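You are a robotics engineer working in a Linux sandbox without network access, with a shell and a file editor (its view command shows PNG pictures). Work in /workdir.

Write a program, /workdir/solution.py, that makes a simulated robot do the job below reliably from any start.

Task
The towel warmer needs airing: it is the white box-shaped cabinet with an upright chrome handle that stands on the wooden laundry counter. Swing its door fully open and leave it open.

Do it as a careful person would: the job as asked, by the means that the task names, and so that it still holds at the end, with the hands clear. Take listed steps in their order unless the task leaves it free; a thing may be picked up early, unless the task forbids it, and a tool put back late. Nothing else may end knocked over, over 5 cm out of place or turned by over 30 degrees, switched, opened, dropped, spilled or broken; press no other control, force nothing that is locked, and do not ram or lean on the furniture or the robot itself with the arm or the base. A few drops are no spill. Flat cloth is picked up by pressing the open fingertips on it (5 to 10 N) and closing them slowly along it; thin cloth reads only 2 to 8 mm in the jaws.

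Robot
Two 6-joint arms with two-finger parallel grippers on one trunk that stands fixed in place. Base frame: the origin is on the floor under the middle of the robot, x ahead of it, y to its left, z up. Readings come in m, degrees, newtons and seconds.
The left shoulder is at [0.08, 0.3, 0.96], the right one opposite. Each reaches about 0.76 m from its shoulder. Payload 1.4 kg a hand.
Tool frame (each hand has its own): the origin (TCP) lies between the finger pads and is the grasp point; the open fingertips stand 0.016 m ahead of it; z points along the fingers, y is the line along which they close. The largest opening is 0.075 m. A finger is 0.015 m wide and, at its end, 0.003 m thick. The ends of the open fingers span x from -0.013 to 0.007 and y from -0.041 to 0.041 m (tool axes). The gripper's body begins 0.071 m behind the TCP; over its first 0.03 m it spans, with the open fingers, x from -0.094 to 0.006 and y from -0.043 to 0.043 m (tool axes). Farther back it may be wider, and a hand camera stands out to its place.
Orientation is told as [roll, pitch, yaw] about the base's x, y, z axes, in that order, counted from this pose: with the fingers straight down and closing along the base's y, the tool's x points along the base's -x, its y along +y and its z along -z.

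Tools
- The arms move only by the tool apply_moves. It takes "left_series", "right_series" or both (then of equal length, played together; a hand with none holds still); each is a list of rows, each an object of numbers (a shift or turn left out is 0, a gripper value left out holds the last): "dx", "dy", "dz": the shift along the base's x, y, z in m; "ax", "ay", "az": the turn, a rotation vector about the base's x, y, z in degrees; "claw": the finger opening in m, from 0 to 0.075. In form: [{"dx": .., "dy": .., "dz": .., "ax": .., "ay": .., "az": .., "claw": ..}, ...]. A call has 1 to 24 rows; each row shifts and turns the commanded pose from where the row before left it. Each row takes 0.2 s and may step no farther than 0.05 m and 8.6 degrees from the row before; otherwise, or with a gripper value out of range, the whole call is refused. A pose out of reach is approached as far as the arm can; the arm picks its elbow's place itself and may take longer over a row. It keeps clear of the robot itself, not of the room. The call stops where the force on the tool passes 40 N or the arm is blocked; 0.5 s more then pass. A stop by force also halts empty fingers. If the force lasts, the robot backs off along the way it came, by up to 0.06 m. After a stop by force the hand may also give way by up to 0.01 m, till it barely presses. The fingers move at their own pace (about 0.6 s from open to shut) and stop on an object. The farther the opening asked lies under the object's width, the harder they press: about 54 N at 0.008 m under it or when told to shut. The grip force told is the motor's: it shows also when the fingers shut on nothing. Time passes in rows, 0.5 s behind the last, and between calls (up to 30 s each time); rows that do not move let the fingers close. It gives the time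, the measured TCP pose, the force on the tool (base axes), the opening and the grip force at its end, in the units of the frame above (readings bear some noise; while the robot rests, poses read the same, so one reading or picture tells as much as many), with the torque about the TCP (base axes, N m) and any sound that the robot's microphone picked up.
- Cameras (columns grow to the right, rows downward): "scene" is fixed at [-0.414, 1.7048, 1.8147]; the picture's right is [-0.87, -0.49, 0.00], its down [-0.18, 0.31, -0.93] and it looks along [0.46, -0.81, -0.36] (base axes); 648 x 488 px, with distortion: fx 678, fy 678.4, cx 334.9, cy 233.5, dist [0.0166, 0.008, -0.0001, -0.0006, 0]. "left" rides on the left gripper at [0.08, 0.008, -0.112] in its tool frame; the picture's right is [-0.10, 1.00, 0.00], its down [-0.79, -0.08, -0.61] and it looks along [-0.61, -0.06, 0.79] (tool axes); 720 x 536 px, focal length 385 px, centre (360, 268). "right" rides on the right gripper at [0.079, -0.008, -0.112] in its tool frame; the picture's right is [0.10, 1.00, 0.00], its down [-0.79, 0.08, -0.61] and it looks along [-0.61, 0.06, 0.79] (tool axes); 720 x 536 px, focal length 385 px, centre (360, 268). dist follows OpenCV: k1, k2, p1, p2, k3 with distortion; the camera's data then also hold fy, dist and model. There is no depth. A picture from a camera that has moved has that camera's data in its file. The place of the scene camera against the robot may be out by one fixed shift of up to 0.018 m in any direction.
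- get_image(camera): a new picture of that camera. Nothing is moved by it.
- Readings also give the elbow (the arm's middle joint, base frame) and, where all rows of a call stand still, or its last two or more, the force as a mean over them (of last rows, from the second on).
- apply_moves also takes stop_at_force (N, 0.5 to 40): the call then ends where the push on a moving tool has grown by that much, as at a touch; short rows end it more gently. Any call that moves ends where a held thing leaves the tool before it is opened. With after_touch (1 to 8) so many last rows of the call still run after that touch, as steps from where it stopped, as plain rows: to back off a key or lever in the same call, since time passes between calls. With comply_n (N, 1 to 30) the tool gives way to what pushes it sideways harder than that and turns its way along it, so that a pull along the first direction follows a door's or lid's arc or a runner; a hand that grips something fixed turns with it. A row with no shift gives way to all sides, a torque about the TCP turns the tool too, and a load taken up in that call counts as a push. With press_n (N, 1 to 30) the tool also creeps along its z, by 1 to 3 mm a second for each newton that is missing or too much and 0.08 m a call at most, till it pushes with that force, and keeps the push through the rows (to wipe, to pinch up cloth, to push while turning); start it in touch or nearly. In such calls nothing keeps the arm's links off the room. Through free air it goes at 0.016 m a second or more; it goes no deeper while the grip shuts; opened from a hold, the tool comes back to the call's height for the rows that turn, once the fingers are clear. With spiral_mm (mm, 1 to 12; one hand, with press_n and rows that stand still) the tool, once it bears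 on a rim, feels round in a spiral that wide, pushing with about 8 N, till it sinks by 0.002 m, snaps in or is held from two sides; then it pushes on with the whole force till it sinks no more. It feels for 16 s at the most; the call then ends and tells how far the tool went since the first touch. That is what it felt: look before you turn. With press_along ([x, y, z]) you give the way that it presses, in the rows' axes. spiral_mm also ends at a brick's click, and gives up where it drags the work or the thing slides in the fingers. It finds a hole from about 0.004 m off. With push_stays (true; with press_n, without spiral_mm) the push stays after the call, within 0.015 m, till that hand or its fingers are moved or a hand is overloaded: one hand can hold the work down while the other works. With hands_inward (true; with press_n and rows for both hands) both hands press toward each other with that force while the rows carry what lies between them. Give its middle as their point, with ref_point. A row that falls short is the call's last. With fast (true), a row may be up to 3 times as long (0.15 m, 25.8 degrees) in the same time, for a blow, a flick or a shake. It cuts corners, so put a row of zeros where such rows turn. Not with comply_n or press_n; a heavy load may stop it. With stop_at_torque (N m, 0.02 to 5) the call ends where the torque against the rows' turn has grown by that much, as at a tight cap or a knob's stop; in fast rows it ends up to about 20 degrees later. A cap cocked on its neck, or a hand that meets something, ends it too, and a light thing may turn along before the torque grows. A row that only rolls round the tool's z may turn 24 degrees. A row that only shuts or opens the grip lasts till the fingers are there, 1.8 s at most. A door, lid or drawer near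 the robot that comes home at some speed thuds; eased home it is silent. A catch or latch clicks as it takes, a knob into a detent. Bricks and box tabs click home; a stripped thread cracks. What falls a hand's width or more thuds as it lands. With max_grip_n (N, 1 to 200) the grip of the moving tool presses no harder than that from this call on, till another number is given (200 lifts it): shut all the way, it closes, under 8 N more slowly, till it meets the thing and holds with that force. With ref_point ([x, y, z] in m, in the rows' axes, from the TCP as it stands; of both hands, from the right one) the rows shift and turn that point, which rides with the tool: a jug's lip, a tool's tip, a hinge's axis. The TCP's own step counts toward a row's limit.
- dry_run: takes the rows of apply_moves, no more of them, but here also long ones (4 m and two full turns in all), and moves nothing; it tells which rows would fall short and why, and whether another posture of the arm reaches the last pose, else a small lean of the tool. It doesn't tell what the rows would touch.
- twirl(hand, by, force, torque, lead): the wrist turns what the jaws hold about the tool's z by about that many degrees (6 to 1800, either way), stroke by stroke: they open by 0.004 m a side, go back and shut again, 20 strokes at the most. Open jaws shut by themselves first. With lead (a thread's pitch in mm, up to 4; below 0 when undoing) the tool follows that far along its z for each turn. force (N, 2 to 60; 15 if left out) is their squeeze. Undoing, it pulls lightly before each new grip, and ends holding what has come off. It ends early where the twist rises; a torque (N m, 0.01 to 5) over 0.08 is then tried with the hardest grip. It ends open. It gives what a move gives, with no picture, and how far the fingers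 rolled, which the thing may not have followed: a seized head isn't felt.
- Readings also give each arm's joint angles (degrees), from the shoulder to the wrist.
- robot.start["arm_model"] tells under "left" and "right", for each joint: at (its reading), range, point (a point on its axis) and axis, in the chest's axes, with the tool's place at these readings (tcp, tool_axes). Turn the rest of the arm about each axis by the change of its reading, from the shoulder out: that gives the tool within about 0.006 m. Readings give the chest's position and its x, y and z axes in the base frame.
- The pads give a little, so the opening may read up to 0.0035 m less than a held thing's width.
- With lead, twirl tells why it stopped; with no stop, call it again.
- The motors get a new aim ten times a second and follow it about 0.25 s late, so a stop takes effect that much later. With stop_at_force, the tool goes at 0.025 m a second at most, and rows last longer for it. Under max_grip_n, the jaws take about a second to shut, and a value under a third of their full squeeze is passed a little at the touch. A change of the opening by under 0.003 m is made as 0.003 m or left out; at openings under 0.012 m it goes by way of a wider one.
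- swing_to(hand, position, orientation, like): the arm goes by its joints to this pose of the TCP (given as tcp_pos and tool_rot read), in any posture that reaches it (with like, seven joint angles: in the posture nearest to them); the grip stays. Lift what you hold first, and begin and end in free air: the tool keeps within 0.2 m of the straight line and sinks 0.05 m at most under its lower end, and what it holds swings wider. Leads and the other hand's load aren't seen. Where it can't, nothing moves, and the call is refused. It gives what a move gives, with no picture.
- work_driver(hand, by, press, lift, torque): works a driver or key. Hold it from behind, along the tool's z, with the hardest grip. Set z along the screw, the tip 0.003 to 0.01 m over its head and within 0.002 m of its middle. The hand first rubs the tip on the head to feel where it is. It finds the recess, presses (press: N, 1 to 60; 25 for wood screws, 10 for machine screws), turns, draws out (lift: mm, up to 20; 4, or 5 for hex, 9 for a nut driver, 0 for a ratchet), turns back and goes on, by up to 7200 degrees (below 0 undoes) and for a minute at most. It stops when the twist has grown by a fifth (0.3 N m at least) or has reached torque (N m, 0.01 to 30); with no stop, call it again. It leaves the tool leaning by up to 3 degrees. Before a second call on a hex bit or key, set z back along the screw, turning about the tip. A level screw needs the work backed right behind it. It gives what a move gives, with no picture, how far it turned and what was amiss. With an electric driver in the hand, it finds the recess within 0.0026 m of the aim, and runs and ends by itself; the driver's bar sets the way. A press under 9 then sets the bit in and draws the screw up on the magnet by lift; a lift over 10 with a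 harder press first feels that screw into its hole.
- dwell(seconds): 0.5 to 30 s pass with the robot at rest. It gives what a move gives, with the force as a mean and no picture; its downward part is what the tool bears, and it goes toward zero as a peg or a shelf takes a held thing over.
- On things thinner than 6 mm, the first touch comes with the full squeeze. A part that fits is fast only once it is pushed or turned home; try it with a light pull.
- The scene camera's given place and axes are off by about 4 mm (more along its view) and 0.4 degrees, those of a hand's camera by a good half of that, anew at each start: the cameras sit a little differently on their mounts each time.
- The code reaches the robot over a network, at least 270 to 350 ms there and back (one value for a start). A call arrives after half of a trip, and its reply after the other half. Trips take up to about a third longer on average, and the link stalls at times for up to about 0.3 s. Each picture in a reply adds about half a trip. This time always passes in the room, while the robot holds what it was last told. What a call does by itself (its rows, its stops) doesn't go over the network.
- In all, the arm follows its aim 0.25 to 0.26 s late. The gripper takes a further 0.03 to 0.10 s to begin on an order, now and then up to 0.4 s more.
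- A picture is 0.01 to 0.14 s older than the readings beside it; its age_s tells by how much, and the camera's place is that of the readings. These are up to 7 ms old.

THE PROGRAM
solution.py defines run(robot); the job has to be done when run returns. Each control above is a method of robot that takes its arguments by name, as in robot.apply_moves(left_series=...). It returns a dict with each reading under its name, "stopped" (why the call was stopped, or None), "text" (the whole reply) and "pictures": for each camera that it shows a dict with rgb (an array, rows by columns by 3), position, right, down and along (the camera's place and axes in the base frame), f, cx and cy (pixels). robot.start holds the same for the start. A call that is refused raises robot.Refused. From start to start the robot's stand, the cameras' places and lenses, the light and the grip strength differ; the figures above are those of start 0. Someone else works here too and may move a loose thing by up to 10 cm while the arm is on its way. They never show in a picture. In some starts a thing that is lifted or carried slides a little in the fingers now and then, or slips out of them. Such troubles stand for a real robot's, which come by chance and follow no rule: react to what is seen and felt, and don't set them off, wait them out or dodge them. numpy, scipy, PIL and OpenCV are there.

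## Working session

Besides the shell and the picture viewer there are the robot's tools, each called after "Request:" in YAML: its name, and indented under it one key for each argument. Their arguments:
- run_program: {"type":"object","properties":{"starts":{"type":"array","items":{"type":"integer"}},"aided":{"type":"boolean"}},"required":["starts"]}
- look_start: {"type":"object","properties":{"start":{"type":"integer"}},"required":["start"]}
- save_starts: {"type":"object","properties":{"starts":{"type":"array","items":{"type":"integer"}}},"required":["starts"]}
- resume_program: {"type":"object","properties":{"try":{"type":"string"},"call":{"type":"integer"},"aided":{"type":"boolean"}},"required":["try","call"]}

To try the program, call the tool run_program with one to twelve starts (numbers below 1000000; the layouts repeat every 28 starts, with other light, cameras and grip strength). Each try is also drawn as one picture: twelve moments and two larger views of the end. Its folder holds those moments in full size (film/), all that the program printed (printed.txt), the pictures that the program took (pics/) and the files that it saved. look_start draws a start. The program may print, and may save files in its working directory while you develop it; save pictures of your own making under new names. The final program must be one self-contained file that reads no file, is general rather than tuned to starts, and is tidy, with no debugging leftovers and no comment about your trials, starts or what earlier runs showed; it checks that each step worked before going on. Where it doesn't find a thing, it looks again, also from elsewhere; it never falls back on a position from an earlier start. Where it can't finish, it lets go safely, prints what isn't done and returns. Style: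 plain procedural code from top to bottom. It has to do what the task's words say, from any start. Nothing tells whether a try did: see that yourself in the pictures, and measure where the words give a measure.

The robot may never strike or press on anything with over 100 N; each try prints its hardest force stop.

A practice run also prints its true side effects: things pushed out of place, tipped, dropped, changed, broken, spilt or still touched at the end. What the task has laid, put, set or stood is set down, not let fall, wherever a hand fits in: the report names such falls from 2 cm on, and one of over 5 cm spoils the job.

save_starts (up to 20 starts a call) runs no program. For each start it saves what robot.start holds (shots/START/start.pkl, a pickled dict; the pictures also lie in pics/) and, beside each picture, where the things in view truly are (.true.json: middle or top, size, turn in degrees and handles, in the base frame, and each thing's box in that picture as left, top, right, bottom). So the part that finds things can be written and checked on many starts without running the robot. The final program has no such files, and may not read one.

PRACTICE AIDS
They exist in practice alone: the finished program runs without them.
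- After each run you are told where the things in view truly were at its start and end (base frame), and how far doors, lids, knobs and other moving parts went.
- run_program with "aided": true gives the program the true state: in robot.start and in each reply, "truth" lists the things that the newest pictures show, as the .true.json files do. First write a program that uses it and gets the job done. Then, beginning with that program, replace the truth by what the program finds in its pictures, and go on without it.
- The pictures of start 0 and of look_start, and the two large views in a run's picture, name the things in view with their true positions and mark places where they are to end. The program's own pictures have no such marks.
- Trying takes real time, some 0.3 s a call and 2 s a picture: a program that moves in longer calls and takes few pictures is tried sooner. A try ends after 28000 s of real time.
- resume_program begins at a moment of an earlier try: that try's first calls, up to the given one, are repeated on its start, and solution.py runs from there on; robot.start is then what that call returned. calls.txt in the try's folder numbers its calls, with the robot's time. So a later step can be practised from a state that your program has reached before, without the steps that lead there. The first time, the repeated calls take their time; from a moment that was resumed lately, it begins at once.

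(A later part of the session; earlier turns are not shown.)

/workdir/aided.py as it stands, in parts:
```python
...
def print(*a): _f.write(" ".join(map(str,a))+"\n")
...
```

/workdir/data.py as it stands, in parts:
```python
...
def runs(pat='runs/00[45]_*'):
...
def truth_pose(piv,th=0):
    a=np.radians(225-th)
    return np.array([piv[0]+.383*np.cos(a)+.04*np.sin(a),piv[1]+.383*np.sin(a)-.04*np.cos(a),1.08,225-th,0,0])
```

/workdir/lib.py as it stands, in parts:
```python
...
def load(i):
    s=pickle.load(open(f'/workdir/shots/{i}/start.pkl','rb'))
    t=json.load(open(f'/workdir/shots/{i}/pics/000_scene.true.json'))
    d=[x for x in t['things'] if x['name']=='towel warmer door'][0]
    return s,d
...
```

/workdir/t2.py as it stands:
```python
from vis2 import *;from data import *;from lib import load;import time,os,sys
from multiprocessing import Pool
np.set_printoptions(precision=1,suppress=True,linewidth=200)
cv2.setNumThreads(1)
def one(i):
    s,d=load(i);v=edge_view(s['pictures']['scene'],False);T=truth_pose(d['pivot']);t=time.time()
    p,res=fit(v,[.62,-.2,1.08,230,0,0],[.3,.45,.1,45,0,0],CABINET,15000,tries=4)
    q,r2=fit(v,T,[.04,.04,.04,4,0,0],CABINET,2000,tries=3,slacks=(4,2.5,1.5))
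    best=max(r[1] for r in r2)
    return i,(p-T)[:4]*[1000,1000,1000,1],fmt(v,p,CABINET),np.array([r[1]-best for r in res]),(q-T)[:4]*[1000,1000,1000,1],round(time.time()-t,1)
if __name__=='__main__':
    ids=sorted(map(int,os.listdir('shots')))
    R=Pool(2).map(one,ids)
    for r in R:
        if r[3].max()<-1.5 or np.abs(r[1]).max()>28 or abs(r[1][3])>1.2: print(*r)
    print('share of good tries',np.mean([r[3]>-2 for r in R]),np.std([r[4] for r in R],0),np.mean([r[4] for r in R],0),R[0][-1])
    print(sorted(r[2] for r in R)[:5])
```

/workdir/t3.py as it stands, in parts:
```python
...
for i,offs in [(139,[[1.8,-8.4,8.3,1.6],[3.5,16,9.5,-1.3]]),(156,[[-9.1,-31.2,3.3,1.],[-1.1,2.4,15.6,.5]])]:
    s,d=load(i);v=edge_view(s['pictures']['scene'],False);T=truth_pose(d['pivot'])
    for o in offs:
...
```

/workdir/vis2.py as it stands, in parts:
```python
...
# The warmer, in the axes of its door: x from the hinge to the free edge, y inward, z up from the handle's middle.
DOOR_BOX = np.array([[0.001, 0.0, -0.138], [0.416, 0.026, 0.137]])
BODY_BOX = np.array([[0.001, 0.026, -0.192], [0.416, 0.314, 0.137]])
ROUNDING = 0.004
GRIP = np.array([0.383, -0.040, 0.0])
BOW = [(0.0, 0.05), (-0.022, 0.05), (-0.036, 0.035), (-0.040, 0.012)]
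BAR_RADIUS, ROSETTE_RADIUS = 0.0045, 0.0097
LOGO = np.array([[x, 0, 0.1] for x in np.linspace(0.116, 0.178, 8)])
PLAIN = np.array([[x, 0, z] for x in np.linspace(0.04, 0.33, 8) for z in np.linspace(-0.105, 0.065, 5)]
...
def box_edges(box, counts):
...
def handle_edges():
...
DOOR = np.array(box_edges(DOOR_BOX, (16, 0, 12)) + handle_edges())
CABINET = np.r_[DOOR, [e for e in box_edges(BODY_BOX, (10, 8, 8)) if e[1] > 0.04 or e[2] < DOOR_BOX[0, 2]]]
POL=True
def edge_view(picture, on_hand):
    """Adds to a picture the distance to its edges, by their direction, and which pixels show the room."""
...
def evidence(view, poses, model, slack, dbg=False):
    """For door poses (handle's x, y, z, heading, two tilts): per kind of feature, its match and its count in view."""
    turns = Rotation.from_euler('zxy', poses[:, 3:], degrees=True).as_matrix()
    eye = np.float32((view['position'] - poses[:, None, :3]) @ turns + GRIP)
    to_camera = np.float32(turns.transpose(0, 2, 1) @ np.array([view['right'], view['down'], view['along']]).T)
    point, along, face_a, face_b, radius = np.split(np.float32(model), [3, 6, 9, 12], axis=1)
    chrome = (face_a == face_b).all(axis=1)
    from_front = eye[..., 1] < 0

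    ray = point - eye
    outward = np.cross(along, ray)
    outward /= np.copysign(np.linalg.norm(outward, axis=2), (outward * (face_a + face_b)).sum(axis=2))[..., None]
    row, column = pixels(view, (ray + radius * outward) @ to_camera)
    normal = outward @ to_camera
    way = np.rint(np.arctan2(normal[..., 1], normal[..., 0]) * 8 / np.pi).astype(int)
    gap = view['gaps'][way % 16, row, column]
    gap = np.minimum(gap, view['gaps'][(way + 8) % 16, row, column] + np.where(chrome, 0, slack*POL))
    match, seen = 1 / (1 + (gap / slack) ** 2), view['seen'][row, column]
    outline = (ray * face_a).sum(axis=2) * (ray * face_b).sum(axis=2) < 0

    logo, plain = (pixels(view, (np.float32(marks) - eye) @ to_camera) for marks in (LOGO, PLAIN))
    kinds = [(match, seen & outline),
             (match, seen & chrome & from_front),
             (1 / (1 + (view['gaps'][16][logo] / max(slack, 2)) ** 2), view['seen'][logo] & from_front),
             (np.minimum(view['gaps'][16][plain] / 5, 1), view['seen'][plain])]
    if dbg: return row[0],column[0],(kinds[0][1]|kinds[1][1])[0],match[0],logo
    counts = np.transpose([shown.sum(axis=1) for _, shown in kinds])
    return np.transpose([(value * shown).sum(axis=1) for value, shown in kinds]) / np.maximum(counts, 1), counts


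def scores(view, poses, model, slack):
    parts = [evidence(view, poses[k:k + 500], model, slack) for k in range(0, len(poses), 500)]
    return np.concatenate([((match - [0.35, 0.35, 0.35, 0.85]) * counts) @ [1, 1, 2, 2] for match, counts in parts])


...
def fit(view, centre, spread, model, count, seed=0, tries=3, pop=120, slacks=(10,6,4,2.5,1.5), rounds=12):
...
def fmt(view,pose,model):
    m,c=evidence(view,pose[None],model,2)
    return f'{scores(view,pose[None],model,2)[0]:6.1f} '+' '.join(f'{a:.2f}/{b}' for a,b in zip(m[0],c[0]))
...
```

View /workdir/view/a.png

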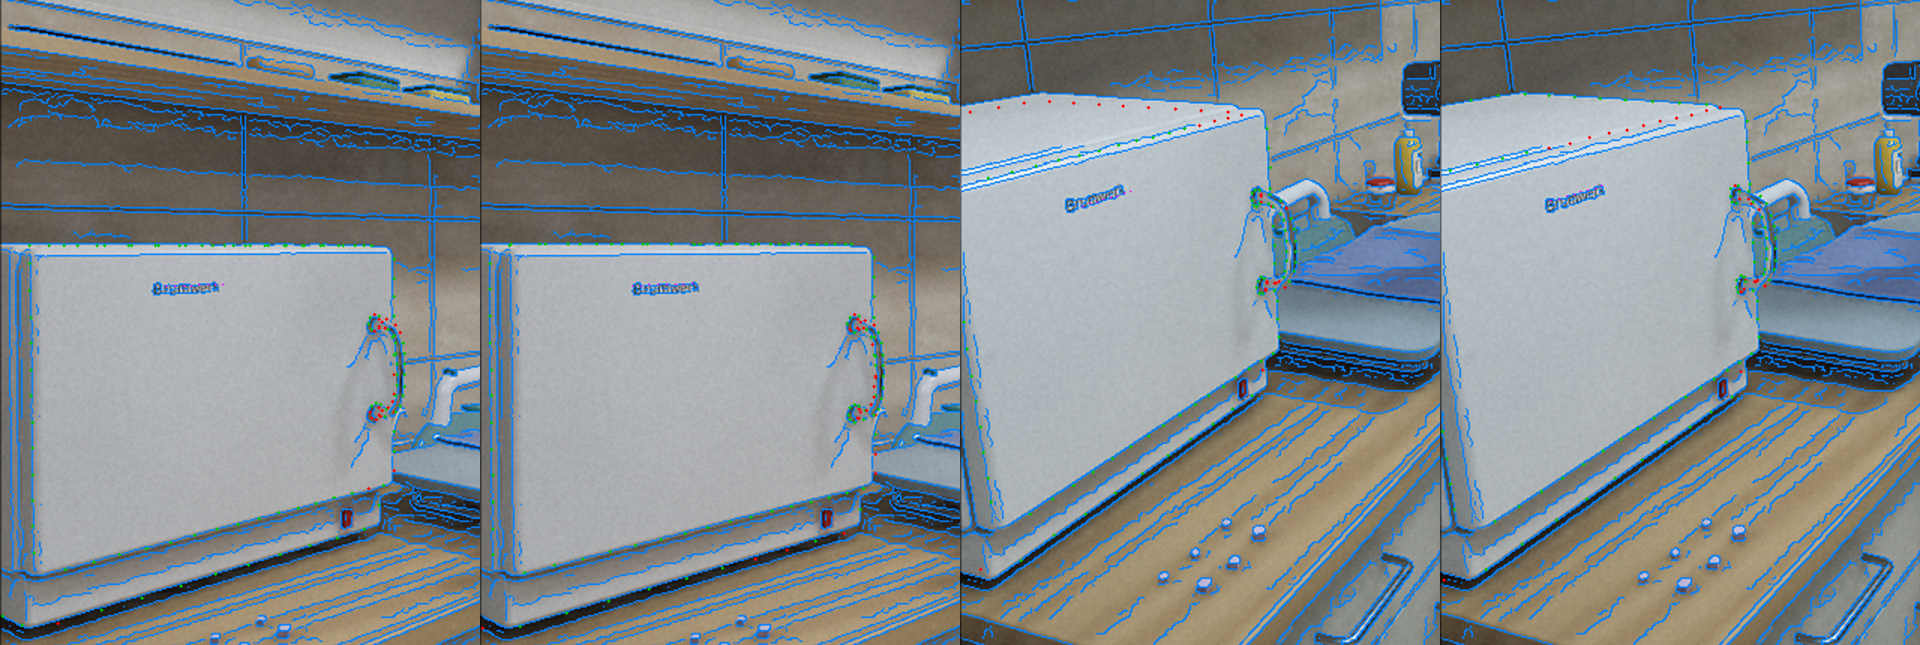

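```bash
cd /workdir; python3 - <<'E'
s=open('vis2.py').read()
s=s.replace("CABINET = np.r_[DOOR, [e for e in box_edges(BODY_BOX, (10, 8, 8)) if e[1] > 0.04 or e[2] < DOOR_BOX[0, 2]]]",
"BODY = np.array(box_edges(BODY_BOX, (12, 12, 12)))\nCABINET = np.r_[DOOR[DOOR[:, 1] < 0.01], BODY[(BODY[:, 1] > 0.035) | (BODY[:, 2] < DOOR_BOX[0, 2])]]").replace("np.linspace(0.116, 0.178, 8)","np.linspace(0.113, 0.176, 8)")
open('vis2.py','w').write(s)
E
cat > cal2.py <<'E'
import vis2 as V;from vis2 import *;from data import *;from lib import load;import os
from scipy.optimize import least_squares
from scipy.sparse import lil_matrix
from multiprocessing import Pool
cv2.setNumThreads(1)
np.set_printoptions(precision=1,suppress=True,linewidth=200)
L=[l for l in runs() if l['cam']=='scene' or (l['cam']=='right' and l['tag'] in('ready','look','pre'))]
for i in range(100,130):
    s,d=load(i);L.append(dict(cam='scene',p=s['pictures']['scene'],piv=d['pivot'],now=0,run=f's{i}',tag='s'))
D=dict(x0=.001,x1=.416,y1=.026,z0=-.138,z1=.137,r=.004,bx0=.001,bx1=.416,by0=.026,back=.314,foot=-.192,top=.137,tube=.0045,ros=.0097,b3=-.04,b2=-.036)
keys=list(D);nk=len(keys)
sel=(DOOR[:,1]<.01),(BODY[:,1]>.035)|(BODY[:,2]<-.138)
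def model(x):
    g=type('g',(),dict(zip(keys,x)))
    V.ROUNDING=g.r;V.BAR_RADIUS=g.tube;V.ROSETTE_RADIUS=g.ros;V.BOW=[(0,.05),(-.022,.05),(g.b2,.035),(g.b3,.012)]
    d=np.array(box_edges(np.array([[g.x0,0,g.z0],[g.x1,g.y1,g.z1]]),(16,0,12))+handle_edges())
    b=np.array(box_edges(np.array([[g.bx0,g.by0,g.foot],[g.bx1,g.back,g.top]]),(12,12,12)))
    return dict(door=d,shut=np.r_[d[sel[0]],b[sel[1]]])
grp={}
for l in L:
    l['hand']=l['cam']!='scene';v=edge_view(l['p'],l['hand']);l['T']=truth_pose(l['piv'],l['now'] or 0);l['part']='shut' if not l['now'] else 'door'
    k=(l['run'],l['tag'] if l['hand'] else 's')
    if k not in grp:
        p=fit(v,l['T'],[.035]*3+([8,8,8] if l['hand'] else [2,.7,.7]),CABINET,2000,tries=2)[0]
        Rf=Rotation.from_euler('zxy',p[3:],degrees=True);Rt=Rotation.from_euler('zxy',l['T'][3:],degrees=True);dR=Rt*Rf.inv()
        grp[k]=(len(grp),np.r_[dR.apply(l['p']['position']-p[:3])+l['T'][:3]-l['p']['position'],dR.as_rotvec()],l['hand'])
    v['gaps']=np.packbits(v['gaps'][:16]==0,axis=0);del v['rgb'];del l['p'];l['v']=v
    l['g']=grp[k][0]
x=np.r_[[D[k] for k in keys],np.concatenate([g[1] for g in grp.values()])]
pri=np.array([[.012]*3+[.06 if g[2] else .005]*3 for g in grp.values()])
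def proj(l,Mm,e):
    v=l['v'];R=Rotation.from_euler('zxy',l['T'][3:],degrees=True).as_matrix()
    eye=(v['position']+e[:3]-l['T'][:3])@R+GRIP
    A=R.T@Rotation.from_rotvec(e[3:]).as_matrix()@np.array([v['right'],v['down'],v['along']]).T
    E=Mm[l['part']];p,t,a,b,r=E[:,:3],E[:,3:6],E[:,6:9],E[:,9:12],E[:,12:13];w=p-eye
    m=np.cross(t,w);m/=np.linalg.norm(m,axis=1,keepdims=True)*np.where((m*(a+b)).sum(1,keepdims=True)<0,-1,1)
    ch=(a==b).all(1);show=np.where(ch,eye[1]<0,(w*a).sum(1)*(w*b).sum(1)<0)
    c=(w+r*m)@A;xx,yy=c[:,0]/c[:,2],c[:,1]/c[:,2]
    if v.get('dist') is not None:
        k1,k2,p1,p2,k3=v['dist'];q=np.minimum(xx*xx+yy*yy,1);g=1+q*(k1+q*k2);xx,yy=xx*g+2*p1*xx*yy+p2*(q+2*xx*xx),yy*g+p1*(q+2*yy*yy)+2*p2*xx*yy
    n=(m@A)[:,:2];n/=np.linalg.norm(n,axis=1,keepdims=True)
    return np.c_[v['f']*xx+v['cx'],v.get('fy',v['f'])*yy+v['cy']],n,show&(c[:,2]>0),ch
for it,win in enumerate([6,5,4,4,3,3,3,3]):
    Mm=model(x);C=[]
    for l in L:
        q,n,s,ch=proj(l,Mm,x[nk+6*l['g']:][:6]);v=l['v'];h,w=v['seen'].shape
        s&=(q[:,0]>9)&(q[:,0]<w-9)&(q[:,1]>9)&(q[:,1]<h-9);idx=[];tg=[]
        for k in np.where(s)[0]:
            j,i=np.rint(q[k]).astype(int)
            if not v['seen'][i,j]:continue
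            b=(int(np.rint(np.arctan2(n[k,1],n[k,0])*8/np.pi))+8*ch[k])%16
            ii,jj=np.where(np.unpackbits(v['gaps'][:,i-8:i+9,j-8:j+9],axis=0)[b])
            if not len(ii):continue
            d=np.c_[jj+j-8,ii+i-8]-q[k];dn=d@n[k];ok=(np.abs(d@[-n[k,1],n[k,0]])<1.5)&(np.abs(dn)<win)
            if ok.any(): idx.append(k);tg.append(q[k]+d[ok][np.abs(dn[ok])<np.abs(dn[ok]).min()+1.1].mean(0))
        C.append((idx,np.array(tg),n[idx]))
    def res(x):
        Mm=model(x);r=[((proj(l,Mm,x[nk+6*l['g']:][:6])[0][idx]-tg)*n).sum(1) for l,(idx,tg,n) in zip(L,C)]
        return np.concatenate(r+[(x[nk:].reshape(-1,6)/pri).ravel()*.5,[(x[0]+x[1]-0.417)/0.0002]])
    for _ in range(3):
        r0=res(x);J=np.zeros((len(r0),len(x)));h=1e-5
        for k in range(nk):y=x.copy();y[k]+=h;J[:,k]=(res(y)-r0)/h
        own=np.concatenate([[l['g']]*len(c[0]) for l,c in zip(L,C)]+[np.repeat(np.arange(len(grp)),6),[0]]).astype(int)
        for k in range(6):y=x.copy();y[nk+k::6]+=h;J[np.arange(len(r0)),nk+6*own+k]=(res(y)-r0)/h
        w=1/(1+(r0/.8)**2);w[-6*len(grp)-1:]=1
        x=x-np.linalg.solve(J.T@(J*w[:,None]),J.T@(w*r0))
    print(len(r0),np.median(np.abs(r0)).round(2),{k:round(float(v),4) for k,v in zip(keys,x)})
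E=np.array([x[nk+6*g[0]:][:6] for g in grp.values() if not g[2]])*[1000,1000,1000,57,57,57];print(E.mean(0),E.std(0))
E
export OMP_NUM_THREADS=1 OPENBLAS_NUM_THREADS=1; time python3 cal2.py | tail -4
```

```text
9772 0.29 {'x0': 0.0016, 'x1': 0.4152, 'y1': 0.0292, 'z0': -0.1375, 'z1': 0.138, 'r': 0.0079, 'bx0': 0.0003, 'bx1': 0.4175, 'by0': 0.0199, 'back': 0.3102, 'foot': -0.1884, 'top': 0.1404, 'tube': 0.0041, 'ros': 0.0097, 'b3': -0.0406, 'b2': -0.0373}
9777 0.29 {'x0': 0.0016, 'x1': 0.4152, 'y1': 0.0292, 'z0': -0.1374, 'z1': 0.1381, 'r': 0.0079, 'bx0': 0.0003, 'bx1': 0.4175, 'by0': 0.0199, 'back': 0.3101, 'foot': -0.1883, 'top': 0.1404, 'tube': 0.0041, 'ros': 0.0097, 'b3': -0.0405, 'b2': -0.0372}
9773 0.3 {'x0': 0.0016, 'x1': 0.4151, 'y1': 0.0292, 'z0': -0.1374, 'z1': 0.1381, 'r': 0.0079, 'bx0': 0.0003, 'bx1': 0.4176, 'by0': 0.0199, 'back': 0.3101, 'foot': -0.1883, 'top': 0.1404, 'tube': 0.004, 'ros': 0.0097, 'b3': -0.0405, 'b2': -0.0371}
[ 2.4 -1.  -9.7  0.   0.1 -0.1] [4.8 5.  4.  0.2 0.2 0.2]
real	1m11.647s
user	1m10.762s
sys	0m0.647s
```

```bash
cd /workdir; python3 - <<'E'
s=open('vis2.py').read()
s=s.replace("[[0.001, 0.0, -0.138], [0.416, 0.026, 0.137]]","[[0.0015, 0.0, -0.1375], [0.415, 0.029, 0.138]]").replace("[[0.001, 0.026, -0.192], [0.416, 0.314, 0.137]]","[[0.0, 0.02, -0.188], [0.4175, 0.31, 0.14]]").replace("ROUNDING = 0.004","ROUNDING = 0.008").replace("(-0.036, 0.035), (-0.040, 0.012)","(-0.037, 0.035), (-0.0405, 0.012)").replace("0.0045, 0.0097","0.0042, 0.0097")
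open('vis2.py','w').write(s)
E
export OMP_NUM_THREADS=1 OPENBLAS_NUM_THREADS=1; time python3 t2.py
```

```text
share of good tries 0.9925 [6.2 5.4 5.9 0.4] [-0.5  3.  11.2  0. ] 3.7
['  61.2 0.91/48 0.71/44 0.83/8 1.00/38', '  64.9 0.93/51 0.72/44 0.83/8 0.99/40', '  65.0 0.91/50 0.74/44 0.86/8 1.00/39', '  66.1 0.89/55 0.74/44 0.86/8 0.98/44', '  66.3 0.90/57 0.70/44 0.86/8 0.98/44']
real	3m19.251s
user	6m0.283s
sys	0m1.031s
```

```bash
cd /workdir; cat > t4.py <<'E'
from vis2 import *;from data import *;import time,os,sys
from multiprocessing import Pool
np.set_printoptions(precision=1,suppress=True,linewidth=200)
cv2.setNumThreads(1)
def eul(p):return Rotation.from_euler('zxy',p[3:],degrees=True)
def swung(p,th):
    q=p.copy();q[3]-=th;q[:3]+=eul(q).apply(GRIP)-eul(p).apply(GRIP);return q
def one(run):
    L=runs('runs/'+run);out=[run]
    for l in L:
        hand=l['cam']!='scene';T=truth_pose(l['piv']);v=edge_view(l['p'],hand);K=[1000,1000,1000]
        if l['tag']=='ready' and not hand:
            S=fit(v,[.62,-.2,1.08,230,0,0],[.3,.45,.1,45,0,0],CABINET,15000,tries=2)[0]
            out.append(f' scene {(S-T)[:4]*(K+[1])} {fmt(v,S,CABINET)}')
        if not hand:
            th=np.arange(-3,120,.5);P=np.array([swung(S,t) for t in th]);sc=scores(v,P,DOOR,3);k=np.argmax(sc)
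            out.append(f"   ang {l['now']} {th[k]} second {sc[np.abs(th-th[k])>6].max():.0f} {fmt(v,P[k],DOOR)}")
        elif l['cam']=='right' and l['tag'] in('ready','look','pre'):
            if l['tag']=='ready':p,res=fit(v,[.62,-.2,1.08,230,0,0],[.3,.45,.1,45,8,8],CABINET,15000,tries=4)
            else:p,res=fit(v,S,[.05,.05,.05,9,9,9],CABINET,4000,tries=4)
            tcp=np.array(l['r']['right_tcp_pos']);h=tcp+(eul(S)*eul(p).inv()).apply(p[:3]-tcp)
            out.append(f"  {l['tag']} {(h-T[:3])*1000} {(p-T)[3:]} {fmt(v,p,CABINET)} {np.array([r[1] for r in res])-max(r[1] for r in res)}")
    return '\n'.join(out)
if __name__=='__main__':
    for o in Pool(2).map(one,[r for r in sorted(os.listdir('runs')) if r[:3] in('004','005')]):print(o)
E
export OMP_NUM_THREADS=1 OPENBLAS_NUM_THREADS=1; time python3 t4.py > t4.txt; for k in ready look pre ' ang'; do grep -- "$k" t4.txt; done
```

```text
  ready [-2.3 -0.7 11.1] [ 0.5  1.3 -2.8]   70.3 0.72/82 0.75/44 0.90/8 1.00/44 [-1.7 -0.6  0.  -0.6]
  ready [ 2.7  2.5 -1.6] [-0.7 -0.9  0.1]   52.0 0.70/74 0.69/44 0.80/3 0.96/38 [ -9.4   0.  -19.   -8.7]
  ready [5.9 2.2 5.9] [ 0.2  2.3 -1.4]   60.7 0.73/75 0.67/44 0.77/8 1.00/38 [-2.8 -0.7 -2.9  0. ]
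  ready [  9.4   2.  -23.2] [ 1.9 -5.3  3. ]   67.0 0.76/81 0.66/44 0.77/8 1.00/44 [-1.2 -3.   0.  -0.1]
  ready [-5.9 -5.8 -1.6] [ 1.6 -1.6 -1.3]   38.6 0.57/78 0.64/44 0.00/0 0.96/37 [-19.1 -21.9 -20.8   0. ]
  ready [0.7 0.6 1.8] [-1.5  2.9 -0.8]   67.6 0.74/79 0.71/44 0.83/8 1.00/44 [  0.   -0.6 -13.9 -19.9]
  ready [ 1.1 -2.   7.1] [-0.2 -3.4 -3.2]   65.8 0.72/81 0.69/44 0.81/8 1.00/44 [-2.1  0.  -1.6 -3.4]
  ready [ 3.3 -1.5 -9.3] [ 0.2 -0.7  1.3]   59.3 0.71/76 0.70/44 0.86/7 0.97/39 [-6.9  0.  -5.  -1.7]
  ready [ 4.5  0.2 -6.5] [-3.   3.1  2.1]   66.4 0.81/80 0.70/28 0.80/8 1.00/43 [-20.5 -18.6  -5.9   0. ]
  ready [  5.7  -3.1 -12.5] [ 1.8 -4.6  3.6]   67.5 0.68/82 0.74/44 1.00/8 1.00/43 [-0.7 -0.8  0.  -0.2]
  ready [-3.4 -1.2  4.7] [-0.2  1.  -2.5]   69.3 0.74/83 0.71/44 0.85/8 1.00/44 [ 0.  -0.1 -0.1 -0.2]
  ready [-5.  -4.9  7.5] [-2.6  4.4 -0.7]   63.9 0.73/85 0.75/28 0.85/8 1.00/43 [  0.  -17.5  -4.8 -31.3]
  look [-3.8  0.5  6.3] [ 0.4  0.8 -3.6]   55.8 0.83/58 0.66/44 0.77/3 1.00/40 [-0.7  0.  -0.1 -0.8]
  look [ 0.7  1.9 -1.1] [-0.8 -0.4 -0.1]   56.9 0.84/44 0.72/44 0.84/7 1.00/42 [-0.3 -0.2 -0.   0. ]
  look [ 4.7 -0.   1.6] [ 0.3  2.3 -2.1]   56.5 0.85/51 0.66/44 0.89/5 1.00/41 [-0.1  0.  -0.3 -0.1]
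  look [ 12.1   3.1 -14.3] [ 1.  -5.3  5. ]   59.2 0.86/42 0.73/44 0.90/8 1.00/41 [-0.2  0.  -0.1 -0.1]
  look [-4.8 -1.5  3.2] [ 0.7 -2.   0.2]   59.9 0.82/51 0.68/44 0.90/8 1.00/42 [ 0.  -0.5 -0.3 -0.5]
  look [-1.   2.2 -0.5] [-1.1  2.6 -2.3]   54.2 0.85/50 0.67/44 0.82/3 1.00/40 [ 0.  -0.3 -0.3 -0.1]
  look [-6.5  1.7  8.2] [-1.  -2.7 -2.5]   57.3 0.83/53 0.68/44 0.88/5 1.00/41 [-0.4 -0.1  0.  -0.1]
  look [ 3.7 -1.1 -8.4] [-0.1 -1.1  1.3]   60.8 0.84/48 0.71/44 0.91/8 1.00/42 [-0.1  0.  -0.3 -0.3]
  look [ 4.9  1.4 -9.7] [-2.3  2.4 -0.5]   60.4 0.87/51 0.71/44 0.79/6 1.00/43 [-0.2  0.  -2.  -1.8]
  look [  6.4  -0.1 -10.8] [ 0.9 -5.6  5. ]   60.9 0.90/43 0.73/44 0.81/8 1.00/43 [-0.4 -0.5 -0.8  0. ]
  look [-4.4  3.3  3.2] [-0.4  1.1 -3.2]   55.7 0.85/51 0.69/44 0.93/3 1.00/40 [-0.5  0.  -0.4 -0.5]
  look [-5.7  0.3  2.6] [-2.1  4.5 -3.2]   54.0 0.84/51 0.73/44 0.00/0 1.00/42 [-0.5 -0.2 -0.1  0. ]
  pre [-6.  -2.6 13. ] [ 0.3  1.1 -3.2]   49.0 0.91/33 0.64/44 0.84/8 1.00/34 [ -3.9 -13.    0.   -3.6]
  pre [ 0.6 -1.1 -0.6] [-1.1  0.2  0.3]   51.1 0.99/27 0.71/44 0.88/8 1.00/32 [-0.2 -0.5 -0.7  0. ]
  pre [ 3.3 -3.6  8.6] [ 0.8  2.  -2.2]   51.2 0.99/30 0.67/44 0.87/8 1.00/32 [-0.   0.  -0.1  0. ]
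  pre [ 18.1   4.  -15.7] [-0.4 -5.1  5.4]   48.5 0.98/33 0.67/37 0.90/8 1.00/23 [-0.3 -0.2  0.  -0.3]
  pre [-3.7 -3.9  1.2] [-0.4 -2.6  0.1]   48.9 0.97/32 0.63/44 0.83/8 1.00/29 [ 0.  -0.2 -0.3 -0.6]
  pre [ 0.1 -2.   2.1] [-0.4  3.  -2.6]   53.0 0.90/34 0.70/44 0.93/8 1.00/32 [-0.5 -0.6  0.  -0.6]
  pre [-9.6 -0.2 16.7] [-1.9 -1.2 -1.4]   50.4 0.98/31 0.65/44 0.83/8 1.00/34 [-1.  -2.6 -1.3  0. ]
  pre [ 7.6 -2.1 -9.6] [-0.5 -1.3  1.3]   50.7 0.99/31 0.70/41 0.91/8 1.00/25 [ 0.  -0.7 -2.  -3.3]
  pre [ 9.   2.4 -9.7] [-1.4  3.4  0. ]   49.2 0.96/32 0.64/38 0.98/8 1.00/30 [-0.3 -0.6  0.  -1.2]
  pre [ 15.2  -0.9 -17.9] [-0.5 -7.4  3.5]   45.1 0.91/30 0.67/37 0.92/8 1.00/24 [-0.7  0.  -0.1 -0.2]
  pre [-4.9 -0.2  6.9] [-0.3  1.1 -3. ]   52.9 0.99/30 0.69/44 0.91/8 1.00/33 [ 0.  -0.8 -0.9 -1. ]
  pre [-6.5  0.   1.2] [-1.1  4.5 -3. ]   50.5 0.97/30 0.68/44 0.83/8 1.00/33 [-0.4  0.  -0.3 -0.1]
   ang 0.0 0.0 second 47   58.0 0.68/56 0.74/44 0.90/8 1.00/44
   ang 28.7 28.5 second 51   61.3 0.85/56 0.59/44 0.95/8 1.00/44
   ang 79.1 79.0 second 9   54.5 0.81/56 0.76/44 0.90/8 0.87/44
   ang 110.0 109.5 second 14   28.9 0.81/56 0.00/0 0.00/0 0.89/44
   ang 0.0 0.0 second 17   50.7 0.64/52 0.72/44 0.81/8 0.99/44
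   ang 28.0 28.0 second 37   58.1 0.79/56 0.63/44 0.84/8 1.00/44
   ang 77.9 78.0 second 23   39.3 0.52/56 0.53/44 0.87/8 1.00/44
   ang 110.0 110.5 second 5   34.5 0.52/46 0.67/38 0.80/8 0.94/42
   ang 0.0 0.0 second 14   52.2 0.70/50 0.70/44 0.74/8 1.00/44
   ang 28.5 28.5 second 27   61.2 0.85/54 0.67/44 0.80/8 1.00/44
   ang 78.6 79.5 second 16   49.5 0.71/55 0.54/44 0.83/8 1.00/44
   ang 110.0 110.5 second -3   41.5 0.74/44 0.66/25 0.95/8 0.93/43
   ang 0.0 0.0 second 1   55.1 0.72/44 0.71/44 0.95/8 1.00/44
   ang 27.9 27.5 second 16   50.9 0.69/48 0.65/44 0.88/8 1.00/44
   ang 76.6 78.0 second 30   43.0 0.54/52 0.61/44 0.88/8 1.00/44
   ang 110.0 111.0 second 11   37.5 0.63/38 0.69/23 0.95/8 0.96/42
   ang 0.0 0.0 second -1   50.2 0.68/40 0.73/44 0.88/8 1.00/40
   ang 28.1 28.0 second 12   48.3 0.69/42 0.63/44 0.91/8 1.00/42
   ang 77.7 76.5 second 24   43.5 0.58/42 0.65/44 0.85/8 1.00/42
   ang 110.0 108.5 second -0   29.1 0.54/29 0.61/22 0.86/8 0.99/35
   ang 0.0 0.0 second 40   57.4 0.71/56 0.73/44 0.81/8 1.00/44
   ang 28.0 28.5 second 47   53.2 0.82/56 0.52/44 0.76/8 1.00/44
   ang 78.4 79.0 second -2   50.7 0.72/56 0.76/44 0.92/8 0.88/44
   ang 110.0 110.5 second 15   36.7 0.85/56 0.00/0 0.00/0 0.95/44
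   ang 0.0 0.5 second 34   46.3 0.54/56 0.70/44 0.86/8 0.99/44
   ang 29.3 30.5 second 48   52.9 0.77/56 0.53/44 0.88/8 1.00/44
   ang 78.3 78.5 second 13   39.5 0.53/56 0.64/44 0.90/8 0.94/44
   ang 110.0 109.5 second 13   35.9 0.75/56 0.00/0 0.00/0 1.00/44
   ang 0.0 0.0 second 29   50.4 0.65/56 0.66/44 0.88/8 0.98/44
   ang 27.3 27.5 second 46   62.3 0.85/56 0.65/44 0.88/8 1.00/44
   ang 78.1 79.0 second 6   60.4 0.85/56 0.65/44 0.92/8 0.97/44
   ang 110.0 111.0 second -21   -2.6 0.68/56 0.72/44 0.73/8 0.35/44
   ang 0.0 0.0 second 5   52.2 0.60/56 0.77/44 0.74/8 1.00/44
   ang 27.4 27.0 second 25   46.1 0.62/56 0.61/44 0.74/8 1.00/44
   ang 77.3 75.0 second 40   50.8 0.72/56 0.58/44 0.77/8 1.00/44
   ang 110.0 112.0 second 7   36.2 0.53/56 0.49/44 0.79/8 1.00/44
   ang 0.0 0.0 second 34   51.5 0.58/56 0.75/44 0.85/8 1.00/44
   ang 27.6 29.0 second 55   60.3 0.79/56 0.69/44 0.83/8 1.00/44
   ang 76.9 77.0 second 1   49.2 0.69/56 0.67/44 0.85/8 0.94/44
   ang 110.0 109.5 second 10   39.4 0.84/56 0.00/0 0.00/0 0.98/44
   ang 0.0 0.0 second 42   53.7 0.56/56 0.79/44 0.92/8 1.00/44
   ang 28.4 29.0 second 56   60.5 0.75/56 0.71/44 0.92/8 1.00/44
   ang 78.2 78.0 second 15   47.4 0.67/56 0.66/44 0.92/8 0.92/44
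   ang 108.4 107.5 second -13   25.7 0.85/56 0.00/0 0.00/0 0.83/44
   ang 0.0 0.0 second 15   55.2 0.63/56 0.80/44 0.77/8 1.00/44
   ang 28.9 29.0 second 34   57.3 0.82/56 0.68/44 0.56/8 1.00/44
   ang 79.0 75.5 second 53   53.4 0.72/56 0.64/44 0.79/8 1.00/44
   ang 110.0 109.0 second 17   50.3 0.71/56 0.62/44 0.66/8 1.00/44
real	0m53.147s
user	1m36.332s
sys	0m0.714s
```

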